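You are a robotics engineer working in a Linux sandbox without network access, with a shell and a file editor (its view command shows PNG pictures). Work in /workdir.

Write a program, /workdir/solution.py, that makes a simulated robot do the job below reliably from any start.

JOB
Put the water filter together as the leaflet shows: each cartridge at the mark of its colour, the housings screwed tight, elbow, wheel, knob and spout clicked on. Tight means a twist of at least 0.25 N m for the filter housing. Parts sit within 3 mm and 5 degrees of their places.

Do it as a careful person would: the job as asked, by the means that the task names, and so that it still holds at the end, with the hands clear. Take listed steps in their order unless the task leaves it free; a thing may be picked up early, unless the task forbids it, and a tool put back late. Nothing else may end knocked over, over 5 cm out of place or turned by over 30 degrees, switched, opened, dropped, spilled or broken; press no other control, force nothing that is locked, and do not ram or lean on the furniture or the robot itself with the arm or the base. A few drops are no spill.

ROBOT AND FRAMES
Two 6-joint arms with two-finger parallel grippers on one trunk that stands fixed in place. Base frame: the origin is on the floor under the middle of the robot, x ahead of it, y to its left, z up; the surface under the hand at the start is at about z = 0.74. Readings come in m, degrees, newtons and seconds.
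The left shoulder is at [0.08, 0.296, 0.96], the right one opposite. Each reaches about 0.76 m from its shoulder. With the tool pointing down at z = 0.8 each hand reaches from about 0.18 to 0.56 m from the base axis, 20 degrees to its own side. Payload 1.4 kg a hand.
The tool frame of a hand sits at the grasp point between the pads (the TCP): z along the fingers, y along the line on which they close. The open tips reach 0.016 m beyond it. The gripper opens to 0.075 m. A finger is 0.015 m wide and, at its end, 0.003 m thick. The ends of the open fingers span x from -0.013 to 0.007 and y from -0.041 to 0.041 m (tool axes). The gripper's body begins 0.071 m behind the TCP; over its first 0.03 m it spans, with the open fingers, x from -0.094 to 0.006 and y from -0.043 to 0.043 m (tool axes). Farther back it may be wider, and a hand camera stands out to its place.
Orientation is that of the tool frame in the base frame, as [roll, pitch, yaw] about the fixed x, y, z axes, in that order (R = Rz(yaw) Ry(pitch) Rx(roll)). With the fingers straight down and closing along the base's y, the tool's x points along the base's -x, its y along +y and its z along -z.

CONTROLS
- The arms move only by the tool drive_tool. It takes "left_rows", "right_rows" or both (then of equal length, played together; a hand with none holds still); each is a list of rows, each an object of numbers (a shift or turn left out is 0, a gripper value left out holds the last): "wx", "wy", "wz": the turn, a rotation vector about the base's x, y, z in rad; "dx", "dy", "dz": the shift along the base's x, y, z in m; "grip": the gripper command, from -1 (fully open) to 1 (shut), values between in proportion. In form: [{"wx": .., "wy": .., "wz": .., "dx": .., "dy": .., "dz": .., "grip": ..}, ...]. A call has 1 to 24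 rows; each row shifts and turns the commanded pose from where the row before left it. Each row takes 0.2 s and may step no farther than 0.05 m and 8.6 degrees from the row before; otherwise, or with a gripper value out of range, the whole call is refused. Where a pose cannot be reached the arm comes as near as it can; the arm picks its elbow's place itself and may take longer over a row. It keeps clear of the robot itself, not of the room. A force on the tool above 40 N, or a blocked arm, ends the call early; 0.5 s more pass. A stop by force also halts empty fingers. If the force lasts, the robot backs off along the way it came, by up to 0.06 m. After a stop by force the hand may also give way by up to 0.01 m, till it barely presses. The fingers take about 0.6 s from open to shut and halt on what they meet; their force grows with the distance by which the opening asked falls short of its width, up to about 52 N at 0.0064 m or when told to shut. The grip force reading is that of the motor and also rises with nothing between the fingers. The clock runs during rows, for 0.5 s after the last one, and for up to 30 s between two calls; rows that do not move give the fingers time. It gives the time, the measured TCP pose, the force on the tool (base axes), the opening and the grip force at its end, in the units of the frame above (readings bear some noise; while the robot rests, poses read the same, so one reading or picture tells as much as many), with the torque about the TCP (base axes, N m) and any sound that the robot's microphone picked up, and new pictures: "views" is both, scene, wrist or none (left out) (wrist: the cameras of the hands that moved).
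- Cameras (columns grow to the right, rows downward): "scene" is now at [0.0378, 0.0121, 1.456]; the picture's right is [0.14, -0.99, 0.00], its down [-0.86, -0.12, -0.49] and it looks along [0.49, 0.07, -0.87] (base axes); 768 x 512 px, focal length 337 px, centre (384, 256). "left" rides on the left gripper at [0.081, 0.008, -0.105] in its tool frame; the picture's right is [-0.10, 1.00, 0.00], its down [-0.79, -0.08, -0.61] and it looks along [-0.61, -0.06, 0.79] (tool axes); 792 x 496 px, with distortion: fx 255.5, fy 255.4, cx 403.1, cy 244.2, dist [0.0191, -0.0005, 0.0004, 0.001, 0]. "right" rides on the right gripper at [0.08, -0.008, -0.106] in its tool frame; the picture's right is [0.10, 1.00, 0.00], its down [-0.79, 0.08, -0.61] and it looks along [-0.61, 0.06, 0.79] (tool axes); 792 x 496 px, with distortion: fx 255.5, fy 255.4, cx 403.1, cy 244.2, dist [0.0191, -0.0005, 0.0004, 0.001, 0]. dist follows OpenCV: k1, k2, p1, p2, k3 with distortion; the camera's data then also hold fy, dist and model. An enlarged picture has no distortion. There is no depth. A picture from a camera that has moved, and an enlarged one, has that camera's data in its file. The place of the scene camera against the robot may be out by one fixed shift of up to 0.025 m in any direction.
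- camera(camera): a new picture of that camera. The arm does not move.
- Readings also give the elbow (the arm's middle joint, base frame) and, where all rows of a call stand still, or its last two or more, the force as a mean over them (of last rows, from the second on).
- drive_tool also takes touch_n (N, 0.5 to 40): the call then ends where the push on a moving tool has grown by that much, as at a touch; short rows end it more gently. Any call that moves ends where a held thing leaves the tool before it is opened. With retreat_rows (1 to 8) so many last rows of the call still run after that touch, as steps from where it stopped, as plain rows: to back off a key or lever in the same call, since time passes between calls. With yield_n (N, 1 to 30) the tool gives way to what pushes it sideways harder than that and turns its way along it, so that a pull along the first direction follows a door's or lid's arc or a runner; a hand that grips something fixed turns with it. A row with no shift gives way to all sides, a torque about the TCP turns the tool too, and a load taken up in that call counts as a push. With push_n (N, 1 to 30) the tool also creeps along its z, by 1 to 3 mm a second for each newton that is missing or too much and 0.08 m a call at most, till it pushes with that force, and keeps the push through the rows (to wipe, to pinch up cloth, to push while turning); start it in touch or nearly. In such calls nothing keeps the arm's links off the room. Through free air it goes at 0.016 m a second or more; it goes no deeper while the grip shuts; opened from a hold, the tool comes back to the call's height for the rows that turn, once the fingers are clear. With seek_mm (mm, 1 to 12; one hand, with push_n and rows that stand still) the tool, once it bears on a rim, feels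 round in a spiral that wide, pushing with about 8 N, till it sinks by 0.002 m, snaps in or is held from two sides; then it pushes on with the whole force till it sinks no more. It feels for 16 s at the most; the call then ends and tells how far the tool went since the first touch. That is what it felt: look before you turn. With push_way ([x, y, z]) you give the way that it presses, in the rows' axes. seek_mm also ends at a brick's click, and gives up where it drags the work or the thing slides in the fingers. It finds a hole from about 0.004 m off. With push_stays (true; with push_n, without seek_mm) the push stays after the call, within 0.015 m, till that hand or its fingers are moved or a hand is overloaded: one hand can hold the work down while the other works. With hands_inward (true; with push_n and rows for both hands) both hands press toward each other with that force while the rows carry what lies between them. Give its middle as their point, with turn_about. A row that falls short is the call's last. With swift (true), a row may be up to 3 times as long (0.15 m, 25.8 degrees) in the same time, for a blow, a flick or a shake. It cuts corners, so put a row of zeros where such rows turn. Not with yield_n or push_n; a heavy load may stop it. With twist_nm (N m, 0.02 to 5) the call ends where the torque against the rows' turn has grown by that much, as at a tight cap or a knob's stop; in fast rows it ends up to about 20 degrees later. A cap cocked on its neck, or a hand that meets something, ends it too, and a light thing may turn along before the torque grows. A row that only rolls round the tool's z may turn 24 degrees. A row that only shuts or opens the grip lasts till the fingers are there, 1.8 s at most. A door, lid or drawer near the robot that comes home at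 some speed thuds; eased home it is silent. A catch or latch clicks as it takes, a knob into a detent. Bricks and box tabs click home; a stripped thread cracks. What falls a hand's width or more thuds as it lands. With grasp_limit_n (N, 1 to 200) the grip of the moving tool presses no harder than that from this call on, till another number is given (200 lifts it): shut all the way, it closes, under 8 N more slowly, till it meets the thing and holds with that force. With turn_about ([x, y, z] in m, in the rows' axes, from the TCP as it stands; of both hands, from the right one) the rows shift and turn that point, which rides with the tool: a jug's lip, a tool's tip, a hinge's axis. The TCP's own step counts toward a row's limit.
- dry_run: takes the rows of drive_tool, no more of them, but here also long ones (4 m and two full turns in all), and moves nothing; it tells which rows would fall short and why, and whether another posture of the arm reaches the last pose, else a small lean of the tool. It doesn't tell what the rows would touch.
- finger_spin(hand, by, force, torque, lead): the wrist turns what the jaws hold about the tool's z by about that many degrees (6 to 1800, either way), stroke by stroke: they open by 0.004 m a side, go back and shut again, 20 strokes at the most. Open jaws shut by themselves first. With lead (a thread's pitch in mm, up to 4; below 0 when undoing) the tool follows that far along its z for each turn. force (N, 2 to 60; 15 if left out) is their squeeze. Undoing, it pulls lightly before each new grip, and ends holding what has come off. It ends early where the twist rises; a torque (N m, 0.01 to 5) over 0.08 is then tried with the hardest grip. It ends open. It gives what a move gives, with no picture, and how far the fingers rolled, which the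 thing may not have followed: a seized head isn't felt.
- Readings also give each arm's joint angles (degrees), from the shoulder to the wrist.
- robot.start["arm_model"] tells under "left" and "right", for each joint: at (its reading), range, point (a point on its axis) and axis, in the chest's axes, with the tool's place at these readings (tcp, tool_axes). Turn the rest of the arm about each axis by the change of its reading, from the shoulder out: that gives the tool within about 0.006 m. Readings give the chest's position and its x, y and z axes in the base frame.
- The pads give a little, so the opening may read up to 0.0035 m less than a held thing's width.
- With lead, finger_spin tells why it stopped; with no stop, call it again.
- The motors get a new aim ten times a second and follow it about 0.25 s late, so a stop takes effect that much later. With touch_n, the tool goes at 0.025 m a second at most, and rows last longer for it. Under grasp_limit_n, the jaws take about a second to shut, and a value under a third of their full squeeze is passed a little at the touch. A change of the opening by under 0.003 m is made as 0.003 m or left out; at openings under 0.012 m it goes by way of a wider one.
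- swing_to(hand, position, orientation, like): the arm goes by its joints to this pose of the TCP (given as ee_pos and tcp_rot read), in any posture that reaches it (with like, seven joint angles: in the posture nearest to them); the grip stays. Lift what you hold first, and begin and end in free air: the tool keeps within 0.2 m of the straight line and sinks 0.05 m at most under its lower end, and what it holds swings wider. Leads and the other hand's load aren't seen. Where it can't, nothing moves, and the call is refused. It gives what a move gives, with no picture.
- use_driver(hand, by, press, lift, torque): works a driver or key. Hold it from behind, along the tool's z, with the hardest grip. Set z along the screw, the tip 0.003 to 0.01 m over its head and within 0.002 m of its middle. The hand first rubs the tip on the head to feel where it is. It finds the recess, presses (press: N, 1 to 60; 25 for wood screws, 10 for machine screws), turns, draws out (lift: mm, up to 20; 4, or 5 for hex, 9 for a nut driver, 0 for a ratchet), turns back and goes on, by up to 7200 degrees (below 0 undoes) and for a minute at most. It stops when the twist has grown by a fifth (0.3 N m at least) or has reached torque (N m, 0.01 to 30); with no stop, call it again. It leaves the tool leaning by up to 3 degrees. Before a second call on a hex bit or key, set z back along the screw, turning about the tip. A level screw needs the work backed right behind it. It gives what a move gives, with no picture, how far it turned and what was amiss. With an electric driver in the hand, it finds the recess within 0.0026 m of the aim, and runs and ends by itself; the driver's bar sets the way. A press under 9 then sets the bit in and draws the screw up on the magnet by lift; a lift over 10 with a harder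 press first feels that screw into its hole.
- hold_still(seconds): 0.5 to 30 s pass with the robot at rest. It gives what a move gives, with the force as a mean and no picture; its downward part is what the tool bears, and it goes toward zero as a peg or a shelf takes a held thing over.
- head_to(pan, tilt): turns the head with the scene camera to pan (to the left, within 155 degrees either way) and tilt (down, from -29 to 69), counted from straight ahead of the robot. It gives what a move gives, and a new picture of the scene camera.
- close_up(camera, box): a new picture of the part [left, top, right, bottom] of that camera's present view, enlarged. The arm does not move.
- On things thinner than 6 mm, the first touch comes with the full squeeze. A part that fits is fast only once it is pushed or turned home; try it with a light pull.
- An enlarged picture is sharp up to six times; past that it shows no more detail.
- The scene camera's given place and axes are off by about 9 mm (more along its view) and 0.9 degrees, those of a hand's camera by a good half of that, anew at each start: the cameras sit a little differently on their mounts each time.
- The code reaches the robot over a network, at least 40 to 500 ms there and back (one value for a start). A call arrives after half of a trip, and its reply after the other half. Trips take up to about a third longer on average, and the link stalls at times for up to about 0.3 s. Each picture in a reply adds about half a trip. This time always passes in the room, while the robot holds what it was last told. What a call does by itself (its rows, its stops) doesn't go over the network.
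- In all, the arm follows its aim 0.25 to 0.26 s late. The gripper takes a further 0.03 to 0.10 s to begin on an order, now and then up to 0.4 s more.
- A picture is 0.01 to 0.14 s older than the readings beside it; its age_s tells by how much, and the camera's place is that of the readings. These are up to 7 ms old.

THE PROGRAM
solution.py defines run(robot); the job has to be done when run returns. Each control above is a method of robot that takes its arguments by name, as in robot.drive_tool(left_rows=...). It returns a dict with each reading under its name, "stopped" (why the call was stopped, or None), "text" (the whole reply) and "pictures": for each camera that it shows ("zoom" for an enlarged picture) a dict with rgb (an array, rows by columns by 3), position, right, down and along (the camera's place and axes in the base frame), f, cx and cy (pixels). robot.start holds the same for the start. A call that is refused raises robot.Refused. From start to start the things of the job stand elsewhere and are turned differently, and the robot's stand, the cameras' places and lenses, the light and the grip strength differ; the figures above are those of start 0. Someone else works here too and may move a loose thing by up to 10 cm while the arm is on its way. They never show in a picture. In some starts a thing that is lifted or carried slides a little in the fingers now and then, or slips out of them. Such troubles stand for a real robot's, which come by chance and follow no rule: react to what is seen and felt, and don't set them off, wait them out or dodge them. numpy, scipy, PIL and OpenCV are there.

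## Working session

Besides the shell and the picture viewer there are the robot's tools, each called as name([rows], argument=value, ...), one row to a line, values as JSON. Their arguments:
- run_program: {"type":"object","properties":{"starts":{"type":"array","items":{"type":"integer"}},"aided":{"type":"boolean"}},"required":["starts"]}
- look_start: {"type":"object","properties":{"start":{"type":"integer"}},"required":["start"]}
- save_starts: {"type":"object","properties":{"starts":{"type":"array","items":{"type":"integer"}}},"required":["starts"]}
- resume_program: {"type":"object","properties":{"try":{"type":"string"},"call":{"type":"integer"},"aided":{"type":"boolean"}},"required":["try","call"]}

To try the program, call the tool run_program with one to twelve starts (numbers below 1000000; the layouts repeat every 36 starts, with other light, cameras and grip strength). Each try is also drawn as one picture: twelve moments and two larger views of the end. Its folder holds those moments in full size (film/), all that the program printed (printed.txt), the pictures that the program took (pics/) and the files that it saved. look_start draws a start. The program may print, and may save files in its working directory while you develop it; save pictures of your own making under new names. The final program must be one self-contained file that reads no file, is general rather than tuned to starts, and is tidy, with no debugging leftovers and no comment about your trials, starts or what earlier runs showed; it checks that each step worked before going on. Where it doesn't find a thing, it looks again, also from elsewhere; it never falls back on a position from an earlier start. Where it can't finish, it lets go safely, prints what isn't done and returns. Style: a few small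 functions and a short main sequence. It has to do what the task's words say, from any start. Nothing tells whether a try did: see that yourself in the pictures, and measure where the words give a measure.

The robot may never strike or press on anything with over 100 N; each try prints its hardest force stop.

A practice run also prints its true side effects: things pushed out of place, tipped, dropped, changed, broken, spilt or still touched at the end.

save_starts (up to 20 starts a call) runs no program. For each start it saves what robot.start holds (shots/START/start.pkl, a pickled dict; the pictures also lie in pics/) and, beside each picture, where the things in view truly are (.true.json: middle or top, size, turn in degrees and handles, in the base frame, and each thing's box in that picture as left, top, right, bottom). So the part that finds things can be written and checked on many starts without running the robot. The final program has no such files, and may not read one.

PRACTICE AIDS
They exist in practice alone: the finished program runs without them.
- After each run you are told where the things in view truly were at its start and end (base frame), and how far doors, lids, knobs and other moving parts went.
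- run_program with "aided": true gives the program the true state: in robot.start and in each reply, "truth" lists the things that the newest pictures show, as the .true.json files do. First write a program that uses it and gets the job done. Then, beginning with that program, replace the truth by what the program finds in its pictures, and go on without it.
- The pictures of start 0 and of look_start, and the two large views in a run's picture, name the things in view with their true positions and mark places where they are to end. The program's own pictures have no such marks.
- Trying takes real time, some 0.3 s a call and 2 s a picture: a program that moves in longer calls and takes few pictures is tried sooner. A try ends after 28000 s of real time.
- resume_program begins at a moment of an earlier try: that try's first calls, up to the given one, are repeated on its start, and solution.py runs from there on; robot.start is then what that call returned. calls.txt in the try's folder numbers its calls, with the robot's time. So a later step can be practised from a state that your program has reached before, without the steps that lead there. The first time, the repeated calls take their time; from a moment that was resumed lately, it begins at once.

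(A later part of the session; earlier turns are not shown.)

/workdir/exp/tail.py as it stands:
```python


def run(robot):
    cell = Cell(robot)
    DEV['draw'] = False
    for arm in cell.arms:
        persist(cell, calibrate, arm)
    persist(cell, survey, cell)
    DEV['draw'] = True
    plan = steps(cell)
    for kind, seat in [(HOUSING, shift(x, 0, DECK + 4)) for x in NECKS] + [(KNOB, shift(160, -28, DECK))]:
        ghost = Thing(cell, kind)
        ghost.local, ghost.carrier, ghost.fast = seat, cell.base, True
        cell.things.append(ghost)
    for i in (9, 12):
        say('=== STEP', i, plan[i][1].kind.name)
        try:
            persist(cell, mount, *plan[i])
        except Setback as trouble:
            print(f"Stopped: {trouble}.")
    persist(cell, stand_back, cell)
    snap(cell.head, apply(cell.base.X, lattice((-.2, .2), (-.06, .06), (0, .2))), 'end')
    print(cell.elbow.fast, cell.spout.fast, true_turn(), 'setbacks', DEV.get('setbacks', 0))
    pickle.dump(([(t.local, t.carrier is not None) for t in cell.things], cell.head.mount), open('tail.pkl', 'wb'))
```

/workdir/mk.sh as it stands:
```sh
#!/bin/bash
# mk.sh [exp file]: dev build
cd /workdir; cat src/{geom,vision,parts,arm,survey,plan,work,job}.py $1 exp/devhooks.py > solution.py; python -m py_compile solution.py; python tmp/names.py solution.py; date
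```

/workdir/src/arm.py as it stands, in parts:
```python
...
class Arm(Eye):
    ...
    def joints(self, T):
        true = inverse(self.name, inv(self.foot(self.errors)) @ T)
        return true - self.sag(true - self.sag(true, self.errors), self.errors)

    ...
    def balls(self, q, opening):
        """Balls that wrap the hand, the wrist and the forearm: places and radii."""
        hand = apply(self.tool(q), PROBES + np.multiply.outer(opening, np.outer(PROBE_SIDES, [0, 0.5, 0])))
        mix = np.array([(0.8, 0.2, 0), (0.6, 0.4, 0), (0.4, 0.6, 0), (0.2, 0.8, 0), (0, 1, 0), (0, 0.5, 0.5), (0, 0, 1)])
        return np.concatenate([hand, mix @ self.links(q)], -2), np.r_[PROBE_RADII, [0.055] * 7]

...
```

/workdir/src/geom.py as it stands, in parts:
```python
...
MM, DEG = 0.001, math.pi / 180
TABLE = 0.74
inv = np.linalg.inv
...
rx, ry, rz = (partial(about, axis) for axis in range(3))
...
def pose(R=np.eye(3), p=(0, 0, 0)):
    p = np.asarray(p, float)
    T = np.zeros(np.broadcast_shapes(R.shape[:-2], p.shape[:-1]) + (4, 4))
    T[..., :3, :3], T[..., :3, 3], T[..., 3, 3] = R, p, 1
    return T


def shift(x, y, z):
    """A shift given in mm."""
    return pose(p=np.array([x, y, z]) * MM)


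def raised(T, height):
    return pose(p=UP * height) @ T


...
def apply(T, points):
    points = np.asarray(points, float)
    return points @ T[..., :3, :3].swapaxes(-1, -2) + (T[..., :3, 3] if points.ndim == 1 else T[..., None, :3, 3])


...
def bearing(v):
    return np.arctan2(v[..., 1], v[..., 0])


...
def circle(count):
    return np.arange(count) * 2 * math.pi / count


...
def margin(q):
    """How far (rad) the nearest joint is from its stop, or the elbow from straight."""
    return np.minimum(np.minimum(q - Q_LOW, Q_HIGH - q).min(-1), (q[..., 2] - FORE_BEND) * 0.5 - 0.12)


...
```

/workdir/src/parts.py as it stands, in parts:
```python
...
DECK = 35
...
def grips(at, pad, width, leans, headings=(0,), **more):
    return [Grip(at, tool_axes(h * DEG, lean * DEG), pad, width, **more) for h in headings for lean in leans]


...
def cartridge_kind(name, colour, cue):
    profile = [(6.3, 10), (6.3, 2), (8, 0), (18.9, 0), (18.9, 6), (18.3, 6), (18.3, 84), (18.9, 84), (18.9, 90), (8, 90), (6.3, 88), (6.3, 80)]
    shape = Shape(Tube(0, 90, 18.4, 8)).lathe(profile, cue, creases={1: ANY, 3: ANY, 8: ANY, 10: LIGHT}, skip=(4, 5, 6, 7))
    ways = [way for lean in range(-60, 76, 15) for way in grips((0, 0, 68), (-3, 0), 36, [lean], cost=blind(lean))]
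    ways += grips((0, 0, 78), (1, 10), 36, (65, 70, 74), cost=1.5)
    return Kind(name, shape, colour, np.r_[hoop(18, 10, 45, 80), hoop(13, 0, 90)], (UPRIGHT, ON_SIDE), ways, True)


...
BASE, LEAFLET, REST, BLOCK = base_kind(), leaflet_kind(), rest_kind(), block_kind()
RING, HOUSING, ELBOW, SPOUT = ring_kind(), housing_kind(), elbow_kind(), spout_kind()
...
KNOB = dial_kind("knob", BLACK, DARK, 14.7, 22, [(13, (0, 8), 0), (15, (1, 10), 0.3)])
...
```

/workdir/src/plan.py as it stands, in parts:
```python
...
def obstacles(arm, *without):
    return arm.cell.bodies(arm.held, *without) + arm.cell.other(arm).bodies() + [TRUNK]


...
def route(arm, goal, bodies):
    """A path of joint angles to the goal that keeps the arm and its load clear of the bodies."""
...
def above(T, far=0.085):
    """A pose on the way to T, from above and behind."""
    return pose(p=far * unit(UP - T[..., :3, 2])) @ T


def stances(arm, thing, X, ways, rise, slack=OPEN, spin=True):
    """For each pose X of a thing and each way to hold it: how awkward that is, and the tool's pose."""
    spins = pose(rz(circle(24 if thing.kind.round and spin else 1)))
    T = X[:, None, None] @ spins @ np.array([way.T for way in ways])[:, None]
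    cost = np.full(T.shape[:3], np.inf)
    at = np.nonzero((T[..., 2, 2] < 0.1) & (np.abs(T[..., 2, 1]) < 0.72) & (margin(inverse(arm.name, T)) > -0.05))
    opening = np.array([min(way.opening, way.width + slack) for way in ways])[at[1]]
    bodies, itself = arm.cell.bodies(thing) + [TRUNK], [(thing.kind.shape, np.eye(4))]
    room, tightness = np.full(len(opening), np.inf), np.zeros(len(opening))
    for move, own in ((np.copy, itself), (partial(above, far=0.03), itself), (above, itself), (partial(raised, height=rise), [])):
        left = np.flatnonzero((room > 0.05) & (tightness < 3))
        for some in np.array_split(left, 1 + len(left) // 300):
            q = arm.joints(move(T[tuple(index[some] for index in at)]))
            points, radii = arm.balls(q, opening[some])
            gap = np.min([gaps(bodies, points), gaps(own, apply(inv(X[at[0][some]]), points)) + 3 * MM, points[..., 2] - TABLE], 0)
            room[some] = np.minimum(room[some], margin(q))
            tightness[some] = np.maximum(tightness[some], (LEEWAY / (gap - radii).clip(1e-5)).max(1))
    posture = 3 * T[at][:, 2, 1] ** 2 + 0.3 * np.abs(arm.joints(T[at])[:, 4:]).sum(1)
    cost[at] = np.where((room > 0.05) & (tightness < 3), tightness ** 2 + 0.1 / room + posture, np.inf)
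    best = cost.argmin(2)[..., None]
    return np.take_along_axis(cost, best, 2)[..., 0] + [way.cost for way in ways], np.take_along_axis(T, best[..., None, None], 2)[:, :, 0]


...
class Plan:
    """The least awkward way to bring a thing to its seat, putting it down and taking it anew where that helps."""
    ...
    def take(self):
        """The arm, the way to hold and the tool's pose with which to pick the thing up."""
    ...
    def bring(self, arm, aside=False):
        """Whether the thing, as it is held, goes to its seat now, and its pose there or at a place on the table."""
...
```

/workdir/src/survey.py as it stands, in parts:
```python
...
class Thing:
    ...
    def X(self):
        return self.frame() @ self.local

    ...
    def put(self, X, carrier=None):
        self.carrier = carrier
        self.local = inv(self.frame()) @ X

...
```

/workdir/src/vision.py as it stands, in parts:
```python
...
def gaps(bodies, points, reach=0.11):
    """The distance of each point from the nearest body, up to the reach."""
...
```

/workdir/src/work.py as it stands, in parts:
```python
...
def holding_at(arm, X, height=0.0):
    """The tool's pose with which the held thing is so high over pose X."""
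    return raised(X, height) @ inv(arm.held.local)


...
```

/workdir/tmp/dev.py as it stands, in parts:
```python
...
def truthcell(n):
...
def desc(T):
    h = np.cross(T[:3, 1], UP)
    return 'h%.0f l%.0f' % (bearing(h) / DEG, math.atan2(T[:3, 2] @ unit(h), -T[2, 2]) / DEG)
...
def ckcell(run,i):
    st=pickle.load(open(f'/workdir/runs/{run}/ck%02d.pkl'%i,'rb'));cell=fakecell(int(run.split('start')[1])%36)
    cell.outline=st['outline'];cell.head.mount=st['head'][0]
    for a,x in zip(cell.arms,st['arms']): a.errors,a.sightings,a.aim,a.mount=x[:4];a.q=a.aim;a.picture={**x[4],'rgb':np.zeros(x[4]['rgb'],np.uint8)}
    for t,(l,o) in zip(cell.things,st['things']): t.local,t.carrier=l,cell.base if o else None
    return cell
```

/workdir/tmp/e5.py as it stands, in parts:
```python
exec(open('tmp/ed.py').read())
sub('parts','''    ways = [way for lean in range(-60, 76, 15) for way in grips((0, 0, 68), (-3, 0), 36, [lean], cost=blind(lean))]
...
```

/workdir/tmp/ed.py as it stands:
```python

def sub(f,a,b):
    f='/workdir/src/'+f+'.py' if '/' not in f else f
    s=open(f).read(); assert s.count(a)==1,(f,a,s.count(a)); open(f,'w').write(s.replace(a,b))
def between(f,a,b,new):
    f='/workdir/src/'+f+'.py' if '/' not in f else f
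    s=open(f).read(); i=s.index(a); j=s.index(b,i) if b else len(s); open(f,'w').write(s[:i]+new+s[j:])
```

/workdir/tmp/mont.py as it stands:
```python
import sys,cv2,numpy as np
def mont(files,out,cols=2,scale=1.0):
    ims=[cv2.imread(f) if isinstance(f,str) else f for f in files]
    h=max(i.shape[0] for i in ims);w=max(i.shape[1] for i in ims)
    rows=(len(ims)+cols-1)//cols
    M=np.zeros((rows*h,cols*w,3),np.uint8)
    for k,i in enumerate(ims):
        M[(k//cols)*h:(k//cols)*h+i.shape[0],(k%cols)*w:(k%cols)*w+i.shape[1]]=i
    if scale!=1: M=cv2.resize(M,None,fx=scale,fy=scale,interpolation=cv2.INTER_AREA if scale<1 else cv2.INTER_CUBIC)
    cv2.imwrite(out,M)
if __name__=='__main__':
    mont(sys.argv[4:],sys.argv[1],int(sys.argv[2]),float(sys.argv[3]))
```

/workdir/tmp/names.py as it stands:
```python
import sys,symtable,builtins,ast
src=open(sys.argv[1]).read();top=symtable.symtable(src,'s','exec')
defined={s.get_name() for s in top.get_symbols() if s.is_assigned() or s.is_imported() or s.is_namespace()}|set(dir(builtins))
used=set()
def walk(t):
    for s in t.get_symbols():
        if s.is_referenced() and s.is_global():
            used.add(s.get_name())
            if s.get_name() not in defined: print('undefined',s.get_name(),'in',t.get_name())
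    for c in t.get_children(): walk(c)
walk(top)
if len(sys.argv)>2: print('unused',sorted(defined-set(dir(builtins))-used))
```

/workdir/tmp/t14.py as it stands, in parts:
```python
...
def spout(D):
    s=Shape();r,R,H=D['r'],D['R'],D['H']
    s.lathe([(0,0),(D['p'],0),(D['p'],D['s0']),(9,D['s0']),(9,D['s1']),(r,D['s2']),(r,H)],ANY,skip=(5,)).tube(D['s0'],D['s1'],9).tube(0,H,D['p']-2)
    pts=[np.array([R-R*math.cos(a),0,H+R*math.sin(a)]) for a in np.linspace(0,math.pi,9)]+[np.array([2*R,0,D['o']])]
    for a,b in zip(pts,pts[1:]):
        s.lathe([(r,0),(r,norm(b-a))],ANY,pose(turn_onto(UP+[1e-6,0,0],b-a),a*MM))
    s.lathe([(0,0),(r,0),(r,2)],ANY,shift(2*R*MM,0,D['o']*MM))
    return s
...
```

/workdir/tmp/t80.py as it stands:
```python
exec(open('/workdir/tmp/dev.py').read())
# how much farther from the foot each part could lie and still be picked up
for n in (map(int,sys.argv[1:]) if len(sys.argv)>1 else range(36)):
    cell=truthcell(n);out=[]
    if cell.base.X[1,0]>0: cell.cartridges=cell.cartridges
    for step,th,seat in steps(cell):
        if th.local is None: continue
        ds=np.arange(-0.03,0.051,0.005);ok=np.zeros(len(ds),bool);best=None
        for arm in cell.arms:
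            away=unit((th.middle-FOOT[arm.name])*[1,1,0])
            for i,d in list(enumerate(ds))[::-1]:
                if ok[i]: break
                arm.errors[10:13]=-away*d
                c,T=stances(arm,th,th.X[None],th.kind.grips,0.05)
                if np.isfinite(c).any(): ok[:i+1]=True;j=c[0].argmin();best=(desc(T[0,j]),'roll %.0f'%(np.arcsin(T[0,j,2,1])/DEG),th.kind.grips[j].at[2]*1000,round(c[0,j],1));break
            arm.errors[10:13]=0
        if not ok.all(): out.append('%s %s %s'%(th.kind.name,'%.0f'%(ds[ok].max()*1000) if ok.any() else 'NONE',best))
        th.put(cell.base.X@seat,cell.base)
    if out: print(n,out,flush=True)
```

```bash
cd /workdir && ls runs/032_start230/film | head -3 && cat > tmp/t84.py <<'EOF'
exec(open('/workdir/tmp/dev.py').read())
cell=truthcell(14);th=cell.cartridges[0];arm=cell.arms[0]
for t in cell.things:
    if t.local is not None: print(t.kind.name,t.middle,'%.0f'%(bearing(t.X[:3,0])/DEG))
print(apply(cell.leaflet.X,LEAFLET.corners))
for way in th.kind.grips[-5:]:
    for s in circle(24):
        T=th.X@pose(rz(s))@way.T
        ms=[margin(arm.joints(f(T))) for f in (np.copy,above,partial(raised,height=0.05))]
        if ms[0]>-0.05:
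            pts,r=arm.balls(arm.joints(T),way.opening)
            near={t.kind.name:round(float((gaps([t.body],pts)-r).min()/MM)) for t in cell.things if t.local is not None and t is not th and (gaps([t.body],pts)-r).min()<0.02}
            print(way.at[2],desc(T),np.array(ms),'table %.1f'%((pts[:,2]-TABLE-r).min()/MM),near,arm.joints(T)/DEG)
EOF
python tmp/t84.py; grep -n "white" runs/032_start230/log.txt | head -20 | cut -c1-200
```

```text
00_0s.png
01_13s.png
02_52s.png
base [0.55 0.04 0.77] -96
leaflet [0.82 0.04 0.87] -90
seal rest [ 0.35 -0.01  0.75] -103
spout block [ 0.61 -0.28  0.76] -91
ring [0.37 0.07 0.76] -103
ring [ 0.35 -0.01  0.76] -103
ring [ 0.33 -0.1   0.76] -103
housing [ 0.49 -0.25  0.77] -130
housing [ 0.36 -0.39  0.77] 29
housing [ 0.65 -0.46  0.77] 169
white cartridge [0.79 0.17 0.79] 37
black cartridge [0.65 0.34 0.79] 33
green cartridge [0.36 0.37 0.79] 62
wheel [0.33 0.2  0.75] -31
knob [ 0.33 -0.2   0.75] 71
spout [ 0.61 -0.33  0.83] -91
elbow [0.58 0.34 0.75] 163
[[ 0.72  0.26  0.74]
 [ 0.72 -0.17  0.74]
 [ 0.92  0.26  0.74]
 [ 0.92 -0.17  0.74]
 [ 0.87  0.26  1.  ]
 [ 0.87 -0.17  1.  ]]
0.068 h-23 l75 [0.1  0.38 0.12] table -9.6 {'base': 13, 'leaflet': -50} [ -6.82  83.54  38.51 -16.46 -15.62   4.3 ]
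0.068 h-8 l75 [0.14 0.41 0.15] table -9.6 {'base': 9, 'leaflet': -44} [-10.59  81.48  43.02 -19.48   2.5   -0.67]
0.068 h7 l75 [0.06 0.36 0.08] table -9.6 {'base': 11, 'leaflet': -44} [-14.29  85.39  34.51 -13.86  20.53  -5.76]
0.078 h-8 l65 [ 0.03  0.3  -0.02] table 32.8 {'base': 2, 'leaflet': -28} [-10.55  81.25  30.61   3.16   2.31  -1.08]
0.078 h-23 l70 [0.1  0.35 0.09] table 19.7 {'base': 1, 'leaflet': -35} [ -6.81  79.2   38.95  -7.39 -15.19   5.67]
0.078 h-8 l70 [0.14 0.38 0.13] table 19.7 {'base': -4, 'leaflet': -28} [-10.59  77.06  43.58 -10.62   2.43  -0.89]
0.078 h7 l70 [0.06 0.33 0.05] table 19.7 {'base': -2, 'leaflet': -28} [-14.3   81.12  34.82  -4.6   19.96  -7.6 ]
0.078 h-38 l74 [-0.05  0.28 -0.05] table 9.4 {'base': 18, 'leaflet': -40} [ -3.06  88.81  22.06  -1.59 -33.4   10.9 ]
0.078 h-23 l74 [0.16 0.4  0.16] table 9.4 {'base': 4, 'leaflet': -35} [ -6.62  77.73  45.74 -16.83 -15.73   4.63]
0.078 h-8 l74 [0.19 0.43 0.2 ] table 9.4 {'base': -1, 'leaflet': -29} [-10.62  75.97  49.61 -19.56   2.52  -0.72]
0.078 h7 l74 [0.13 0.38 0.13] table 9.4 {'base': 1, 'leaflet': -28} [-14.54  79.21  42.5  -14.58  20.67  -6.21]
1:[2 10s] gone [] [] ['base', 'leaflet', 'seal rest', 'spout block', 'ring', 'ring', 'ring', 'housing', 'housing', 'housing', 'white cartridge', 'black cartridge', 'green cartridge', 'wheel', 'knob', 
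12:[16 11s]   fit find white cartridge share 0.99 n 94 at [787.42 188.27 740.45] step [-0.77 -0.37  0.18] [-0.12  0.49  0.02] sd [1.55 0.45 1.32]
38:[54 78s]   fit strayed white cartridge share 0.98 n 93 at [787.17 188.3  740.58] step [-0.15 -0.02  0.13] [0.06 0.13 0.04] sd [1.07 0.33 0.91]
67:[93 133s]   fit strayed white cartridge share 0.99 n 93 at [787.17 188.3  740.58] step [-0.16 -0.01  0.13] [0.04 0.12 0.03] sd [1.07 0.33 0.91]
103:[138 179s]   fit strayed white cartridge share 0.99 n 93 at [787.13 188.27 740.59] step [-0.18 -0.03  0.14] [0.04 0.14 0.03] sd [1.08 0.33 0.91]
140:[184 234s]   fit strayed white cartridge share 0.00 n 0 at [787.42 188.27 740.45] step [-0. -0.  0.] [-0.  0. -0.] sd [3. 3. 1.]
174:[222 271s]   fit strayed white cartridge share 0.99 n 80 at [787.3  188.1  740.55] step [-0.05 -0.13  0.1 ] [-0.06  0.09 -0.01] sd [1.09 0.35 0.91]
225:[279 334s]   fit strayed white cartridge share 0.00 n 0 at [787.42 188.27 740.45] step [-0. -0.  0.] [-0.  0. -0.] sd [3. 3. 1.]
272:[331 396s] === STEP 5 white cartridge
279:[338 396s]   fit strayed white cartridge share 0.77 n 73 at [787.55 188.23 740.5 ] step [ 0.13 -0.04  0.05] [-0.  0. -0.] sd [1.16 0.44 0.92]
284:[342 396s] SETBACK Setback('the white cartridge is out of reach') ['persist', 'mount', 'plug', 'fetch', 'take', 'take']
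291:[355 416s]   fit strayed white cartridge share 0.99 n 93 at [787.1  188.26 740.59] step [-0.2  -0.04  0.14] [0.03 0.15 0.03] sd [1.07 0.33 0.91]
296:[359 416s] SETBACK Setback('the white cartridge is out of reach') ['persist', 'mount', 'plug', 'fetch', 'take', 'take']
303:[369 416s]   fit strayed white cartridge share 0.98 n 93 at [787.18 188.27 740.58] step [-0.15 -0.03  0.13] [0.02 0.12 0.03] sd [1.08 0.33 0.91]
308:[373 416s] SETBACK Setback('the white cartridge is out of reach') ['persist', 'mount', 'plug', 'fetch', 'take', 'take']
315:[383 416s]   fit strayed white cartridge share 0.99 n 93 at [787.17 188.26 740.58] step [-0.16 -0.04  0.13] [0.03 0.12 0.03] sd [1.07 0.33 0.91]
320:[387 416s] SETBACK Setback('the white cartridge is out of reach') ['persist', 'mount', 'plug', 'fetch', 'take', 'take']
327:[397 416s]   fit strayed white cartridge share 0.99 n 93 at [787.16 188.24 740.59] step [-0.17 -0.05  0.14] [0.02 0.12 0.02] sd [1.08 0.33 0.91]
332:[401 416s] SETBACK Setback('the white cartridge is out of reach') ['persist', 'mount', 'plug', 'fetch', 'take', 'take']
339:[411 416s]   fit strayed white cartridge share 0.99 n 93 at [787.17 188.28 740.58] step [-0.16 -0.03  0.13] [0.04 0.13 0.03] sd [1.08 0.33 0.91]
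```

```bash
cd /workdir && sed -i 's/cell=truthcell(14)/cell=ckcell("032_start230",5)/' tmp/t84.py && python tmp/t84.py; ls runs/032_start230/ | grep whole | head -3; python tmp/mont.py tmp/m.png 1 1.5 runs/032_start230/$(ls runs/032_start230/ | grep whole_scene | head -1)
```

```text
base [0.55 0.05 0.77] -95
leaflet [ 0.8  -0.08  0.87] -96
seal rest [ 0.36 -0.    0.75] 78
spout block [ 0.62 -0.27  0.76] 1
ring [ 0.55 -0.01  0.78] -95
ring [0.56 0.15 0.78] -95
ring [0.55 0.07 0.78] -95
housing [ 0.5  -0.24  0.77] -129
housing [ 0.37 -0.38  0.77] 31
housing [ 0.67 -0.44  0.77] 170
white cartridge [0.79 0.19 0.79] -2
black cartridge [0.55 0.07 0.82] -20
green cartridge [ 0.55 -0.01  0.82] -35
wheel [0.33 0.2  0.75] -4
knob [ 0.34 -0.19  0.75] -3
spout [ 0.62 -0.31  0.83] -90
elbow [0.58 0.35 0.75] 164
[[ 0.72  0.14  0.74]
 [ 0.68 -0.28  0.74]
 [ 0.92  0.12  0.74]
 [ 0.88 -0.31  0.74]
 [ 0.87  0.12  1.  ]
 [ 0.83 -0.3   1.  ]]
0.068 h-2 l76 [0.14 0.41 0.16] table -10.7 {'base': 8, 'leaflet': 12} [-11.37  81.18  43.88 -21.1    6.55   0.24]
0.068 h13 l76 [0.03 0.34 0.06] table -10.7 {'base': 13, 'leaflet': 3} [-14.97  87.15  30.89 -12.52  24.48  -5.07]
0.068 h-32 l75 [0.01 0.33 0.04] table -10.2 {'base': 20} [ -3.97  88.24  28.42 -10.75 -29.53  10.56]
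0.068 h-17 l76 [0.14 0.41 0.16] table -10.5 {'base': 10} [ -7.54  81.37  43.42 -20.71 -11.66   5.14]
0.078 h-2 l66 [0.05 0.31 0.02] table 31.6 {'base': -1, 'leaflet': 16} [-11.25  79.79  33.73   0.55   5.96  -1.14]
0.078 h-17 l66 [0.05 0.31 0.02] table 31.8 {'base': -1} [ -7.71  80.1   33.02   1.08 -10.86   6.73]
0.078 h-2 l71 [0.15 0.38 0.15] table 18.5 {'base': -5, 'leaflet': 16} [-11.38  76.52  44.9  -12.39   6.35  -0.5 ]
0.078 h13 l71 [0.04 0.3  0.03] table 18.4 {'base': 0, 'leaflet': 11} [-15.    82.58  31.79  -3.34  23.77  -7.48]
0.078 h-32 l70 [0.02 0.29 0.  ] table 19.0 {'base': 8} [ -3.97  83.71  29.27  -1.51 -28.71  13.1 ]
0.078 h-17 l71 [0.15 0.38 0.14] table 18.7 {'base': -3} [ -7.54  76.71  44.42 -11.98 -11.37   5.98]
0.078 h-2 l75 [0.2  0.43 0.2 ] table 8.2 {'base': -2, 'leaflet': 16} [-11.48  75.72  50.39 -21.13   6.62   0.06]
0.078 h13 l75 [0.11 0.35 0.11] table 8.1 {'base': 3, 'leaflet': 11} [-15.29  80.57  39.74 -13.63  24.66  -5.66]
0.078 h-32 l74 [0.09 0.34 0.1 ] table 8.7 {'base': 11} [ -3.65  81.3   38.01 -12.23 -29.69  11.19]
0.078 h-17 l75 [0.2  0.43 0.2 ] table 8.4 {'base': 0} [ -7.42  75.89  49.98 -20.76 -11.72   5.34]
f0342_whole_left.jpg
f0343_whole_right.jpg
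f0344_whole_scene.jpg
```

View /workdir/tmp/m.png

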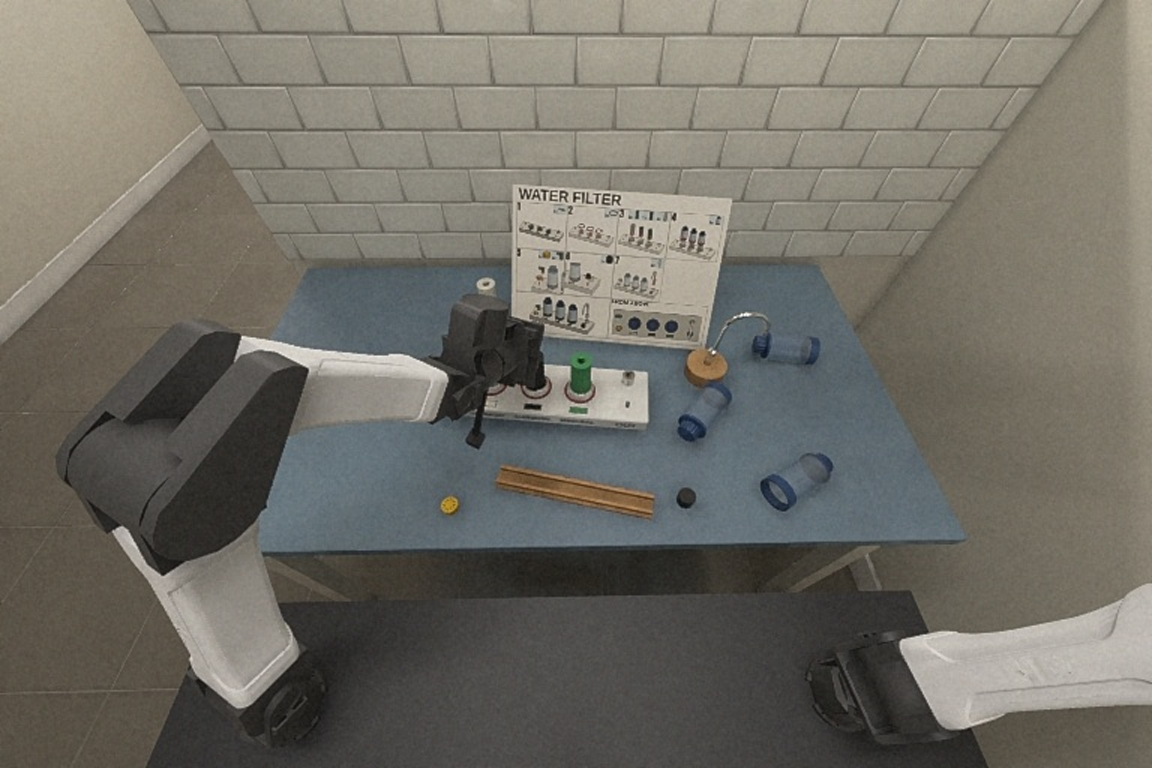

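```bash
cd /workdir && cat > tmp/t85.py <<'EOF'
exec(open('/workdir/tmp/dev.py').read())
cell=ckcell("032_start230",5);th=cell.cartridges[0];arm=cell.arms[0]
for name,ways in (('cur',th.kind.grips),('82',grips((0,0,82),(2,11),36,(65,70,74))),):
  for d in (-10,0,5,10,15,20):
    X=th.X.copy();X[0,3]+=d*MM;r=[]
    for sp in (0,5,10):
        c,T=stances(arm,th,(X@pose(rz(sp*DEG)))[None],ways,0.05);j=c[0].argmin();r.append('%s %.1f'%(desc(T[0,j]),c[0,j]))
    print(name,d,r)
p=Plan(th,shift(-100,0,DECK),0.036);arm,way,T=p.take();print(desc(T))
park_=arm.joints(above(T));path=route(arm,park_,obstacles(arm));print(len(path))
th.put(T@inv(way.T));th.carrier=arm;th.local=inv(T)@th.local;arm.held=th;arm.way=way;arm.q=arm.joints(raised(T,0.05));arm.width=0.036
f,X=p.bring(arm);print(f,desc(holding_at(arm,X)));print(len(route(arm,arm.joints(holding_at(arm,X,0.049)),obstacles(arm))))
EOF
python tmp/t85.py
```

```text
cur -10 ['h-2 l-59 inf', 'h3 l-59 inf', 'h-37 l74 5.3']
cur 0 ['h-2 l-59 inf', 'h3 l-59 inf', 'h8 l-59 inf']
cur 5 ['h-2 l-59 inf', 'h3 l-59 inf', 'h-22 l70 9.0']
cur 10 ['h-17 l71 6.1', 'h-12 l71 7.3', 'h-7 l71 8.1']
cur 15 ['h-2 l-59 inf', 'h3 l-59 inf', 'h8 l-59 inf']
cur 20 ['h-2 l-59 inf', 'h3 l-59 inf', 'h8 l-59 inf']
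82 -10 ['h-17 l66 8.5', 'h-12 l66 8.7', 'h-37 l74 4.3']
82 0 ['h-32 l74 6.6', 'h-27 l74 6.6', 'h8 l66 inf']
82 5 ['h-17 l75 7.5', 'h-27 l74 6.8', 'h-22 l74 6.8']
82 10 ['h-17 l71 5.1', 'h-12 l71 7.1', 'h-22 l74 7.0']
82 15 ['h-17 l75 7.4', 'h-12 l75 7.4', 'h-7 l75 7.6']
82 20 ['h-2 l75 8.7', 'h-12 l75 8.0', 'h-7 l75 8.1']Traceback (most recent call last):
  File "/workdir/tmp/t85.py", line 9, in <module>
    p=Plan(th,shift(-100,0,DECK),0.036);arm,way,T=p.take();print(desc(T))
                                                  ~~~~~~^^
  File "plan", line 174, in take
  File "plan", line 176, in take
Setback: the white cartridge is out of reach
```

```bash
cd /workdir && ls runs/032_start231/film runs/032_start231 | head -40; python tmp/mont.py tmp/m.png 3 0.7 runs/032_start231/film/0[3-9]*.png runs/032_start231/film/1[01]*.png
```

```text
runs/032_start231:
calls.txt
cell.pkl
ck00.pkl
ck01.pkl
ck02.pkl
ck03.pkl
ck04.pkl
ck05.pkl
ck06.pkl
ck07.pkl
ck08.pkl
ck09.pkl
ck10.pkl
ck11.pkl
ck12.pkl
f0106_look_ring.jpg
f0108_look_ring.jpg
f0115_look_at_base_base.jpg
f0116_look_at_base_base.jpg
f0117_look_in_hand_ring.jpg
f0119_look_at_base_base.jpg
f0120_look_at_base_base.jpg
f0121_look_in_hand_ring.jpg
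f0125_look_at_base_base.jpg
f0126_look_at_base_base.jpg
f0127_inspect.jpg
f0137_strayed_black_cartridge.jpg
f0138_strayed_green_cartridge.jpg
f0145_look_ring.jpg
f0147_look_ring.jpg
f0155_look_at_base_base.jpg
f0156_look_at_base_base.jpg
f0157_look_in_hand_ring.jpg
f0159_look_at_base_base.jpg
f0160_look_at_base_base.jpg
f0161_look_in_hand_ring.jpg
f0165_look_at_base_base.jpg
f0166_look_at_base_base.jpg
f0167_inspect.jpg
```

View /workdir/tmp/m.png

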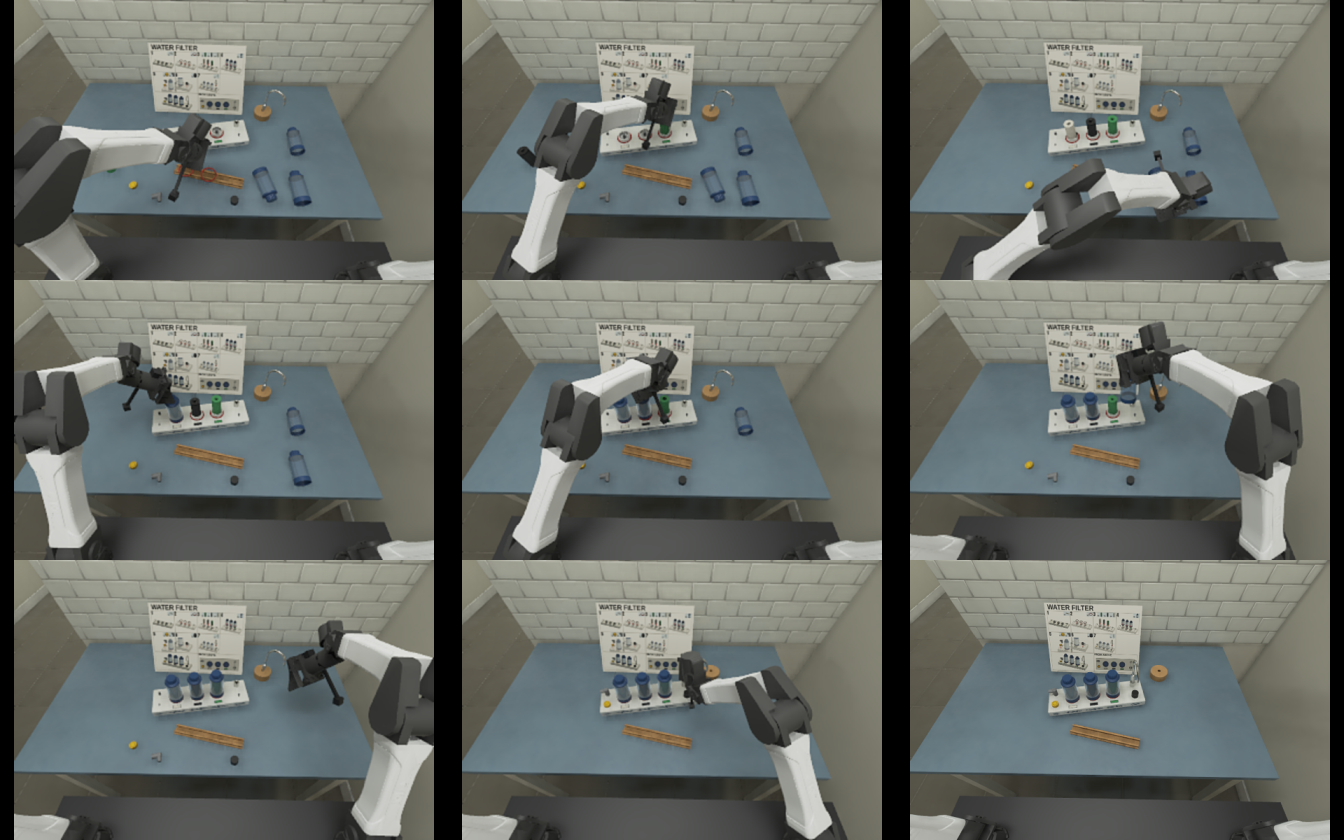

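```bash
cd /workdir && cat > tmp/e6.py <<'EOF'
exec(open('tmp/ed.py').read())
sub('parts','grips((0, 0, 78), (1, 10), 36, (65, 70, 74), cost=1.5)','grips((0, 0, 85), (1, 11), 37, (63, 66, 69, 72, 75), cost=1.5)')
sub('plan','circle(24 if thing.kind.round and spin else 1)','circle(1 if not (thing.kind.round and spin) else 24 if len(X) > 1 else 72)')
EOF
python tmp/e6.py; sed -i "s/('82',grips((0,0,82),(2,11),36,(65,70,74))),//; s/(-10,0,5,10,15,20)/(-30,-20,-10,-5,0,5,10,15,20,25)/" tmp/t85.py; python tmp/t85.py; python tmp/t80.py 6 11 13 14 17 18 26
```

```text
cur -30 ['h-42 l72 2.9', 'h-42 l72 2.9', 'h-42 l72 2.9']
cur -20 ['h-42 l75 3.2', 'h-42 l75 3.2', 'h-42 l75 3.2']
cur -10 ['h-7 l64 3.8', 'h-7 l64 3.8', 'h-7 l64 3.8']
cur -5 ['h-37 l75 3.8', 'h-37 l75 3.8', 'h-37 l75 3.8']
cur 0 ['h-32 l72 5.1', 'h-32 l72 5.1', 'h-32 l72 5.1']
cur 5 ['h-27 l72 4.7', 'h-27 l72 4.7', 'h-27 l72 4.7']
cur 10 ['h-22 l72 4.3', 'h-22 l72 4.3', 'h-22 l72 4.3']
cur 15 ['h-12 l73 4.0', 'h-12 l73 4.0', 'h-12 l73 4.0']
cur 20 ['h-17 l76 11.5', 'h-17 l76 11.5', 'h-17 l76 11.5']
cur 25 ['h-2 l-59 inf', 'h3 l-59 inf', 'h8 l-59 inf']
h-32 l72
34
True h-15 l72
49
14 ['white cartridge NONE None']
18 ["black cartridge 40 ('h15 l75', 'roll 0', np.float64(85.0), np.float64(4.0))"]
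```

```bash
cd /workdir && sed 's/for i in (9, 12):/for i in (12,):/' exp/tail.py > exp/spout.py && python - <<'EOF'
s=open('/workdir/exp/spout.py').read()
s=s.replace("[(KNOB, shift(160, -28, DECK))]:","[(KNOB, shift(160, -28, DECK)), (ELBOW, shift(-170, 28, DECK))]:")
open('/workdir/exp/spout.py','w').write(s)
EOF
./mk.sh exp/spout.py
```

```text
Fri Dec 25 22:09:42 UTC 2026
```

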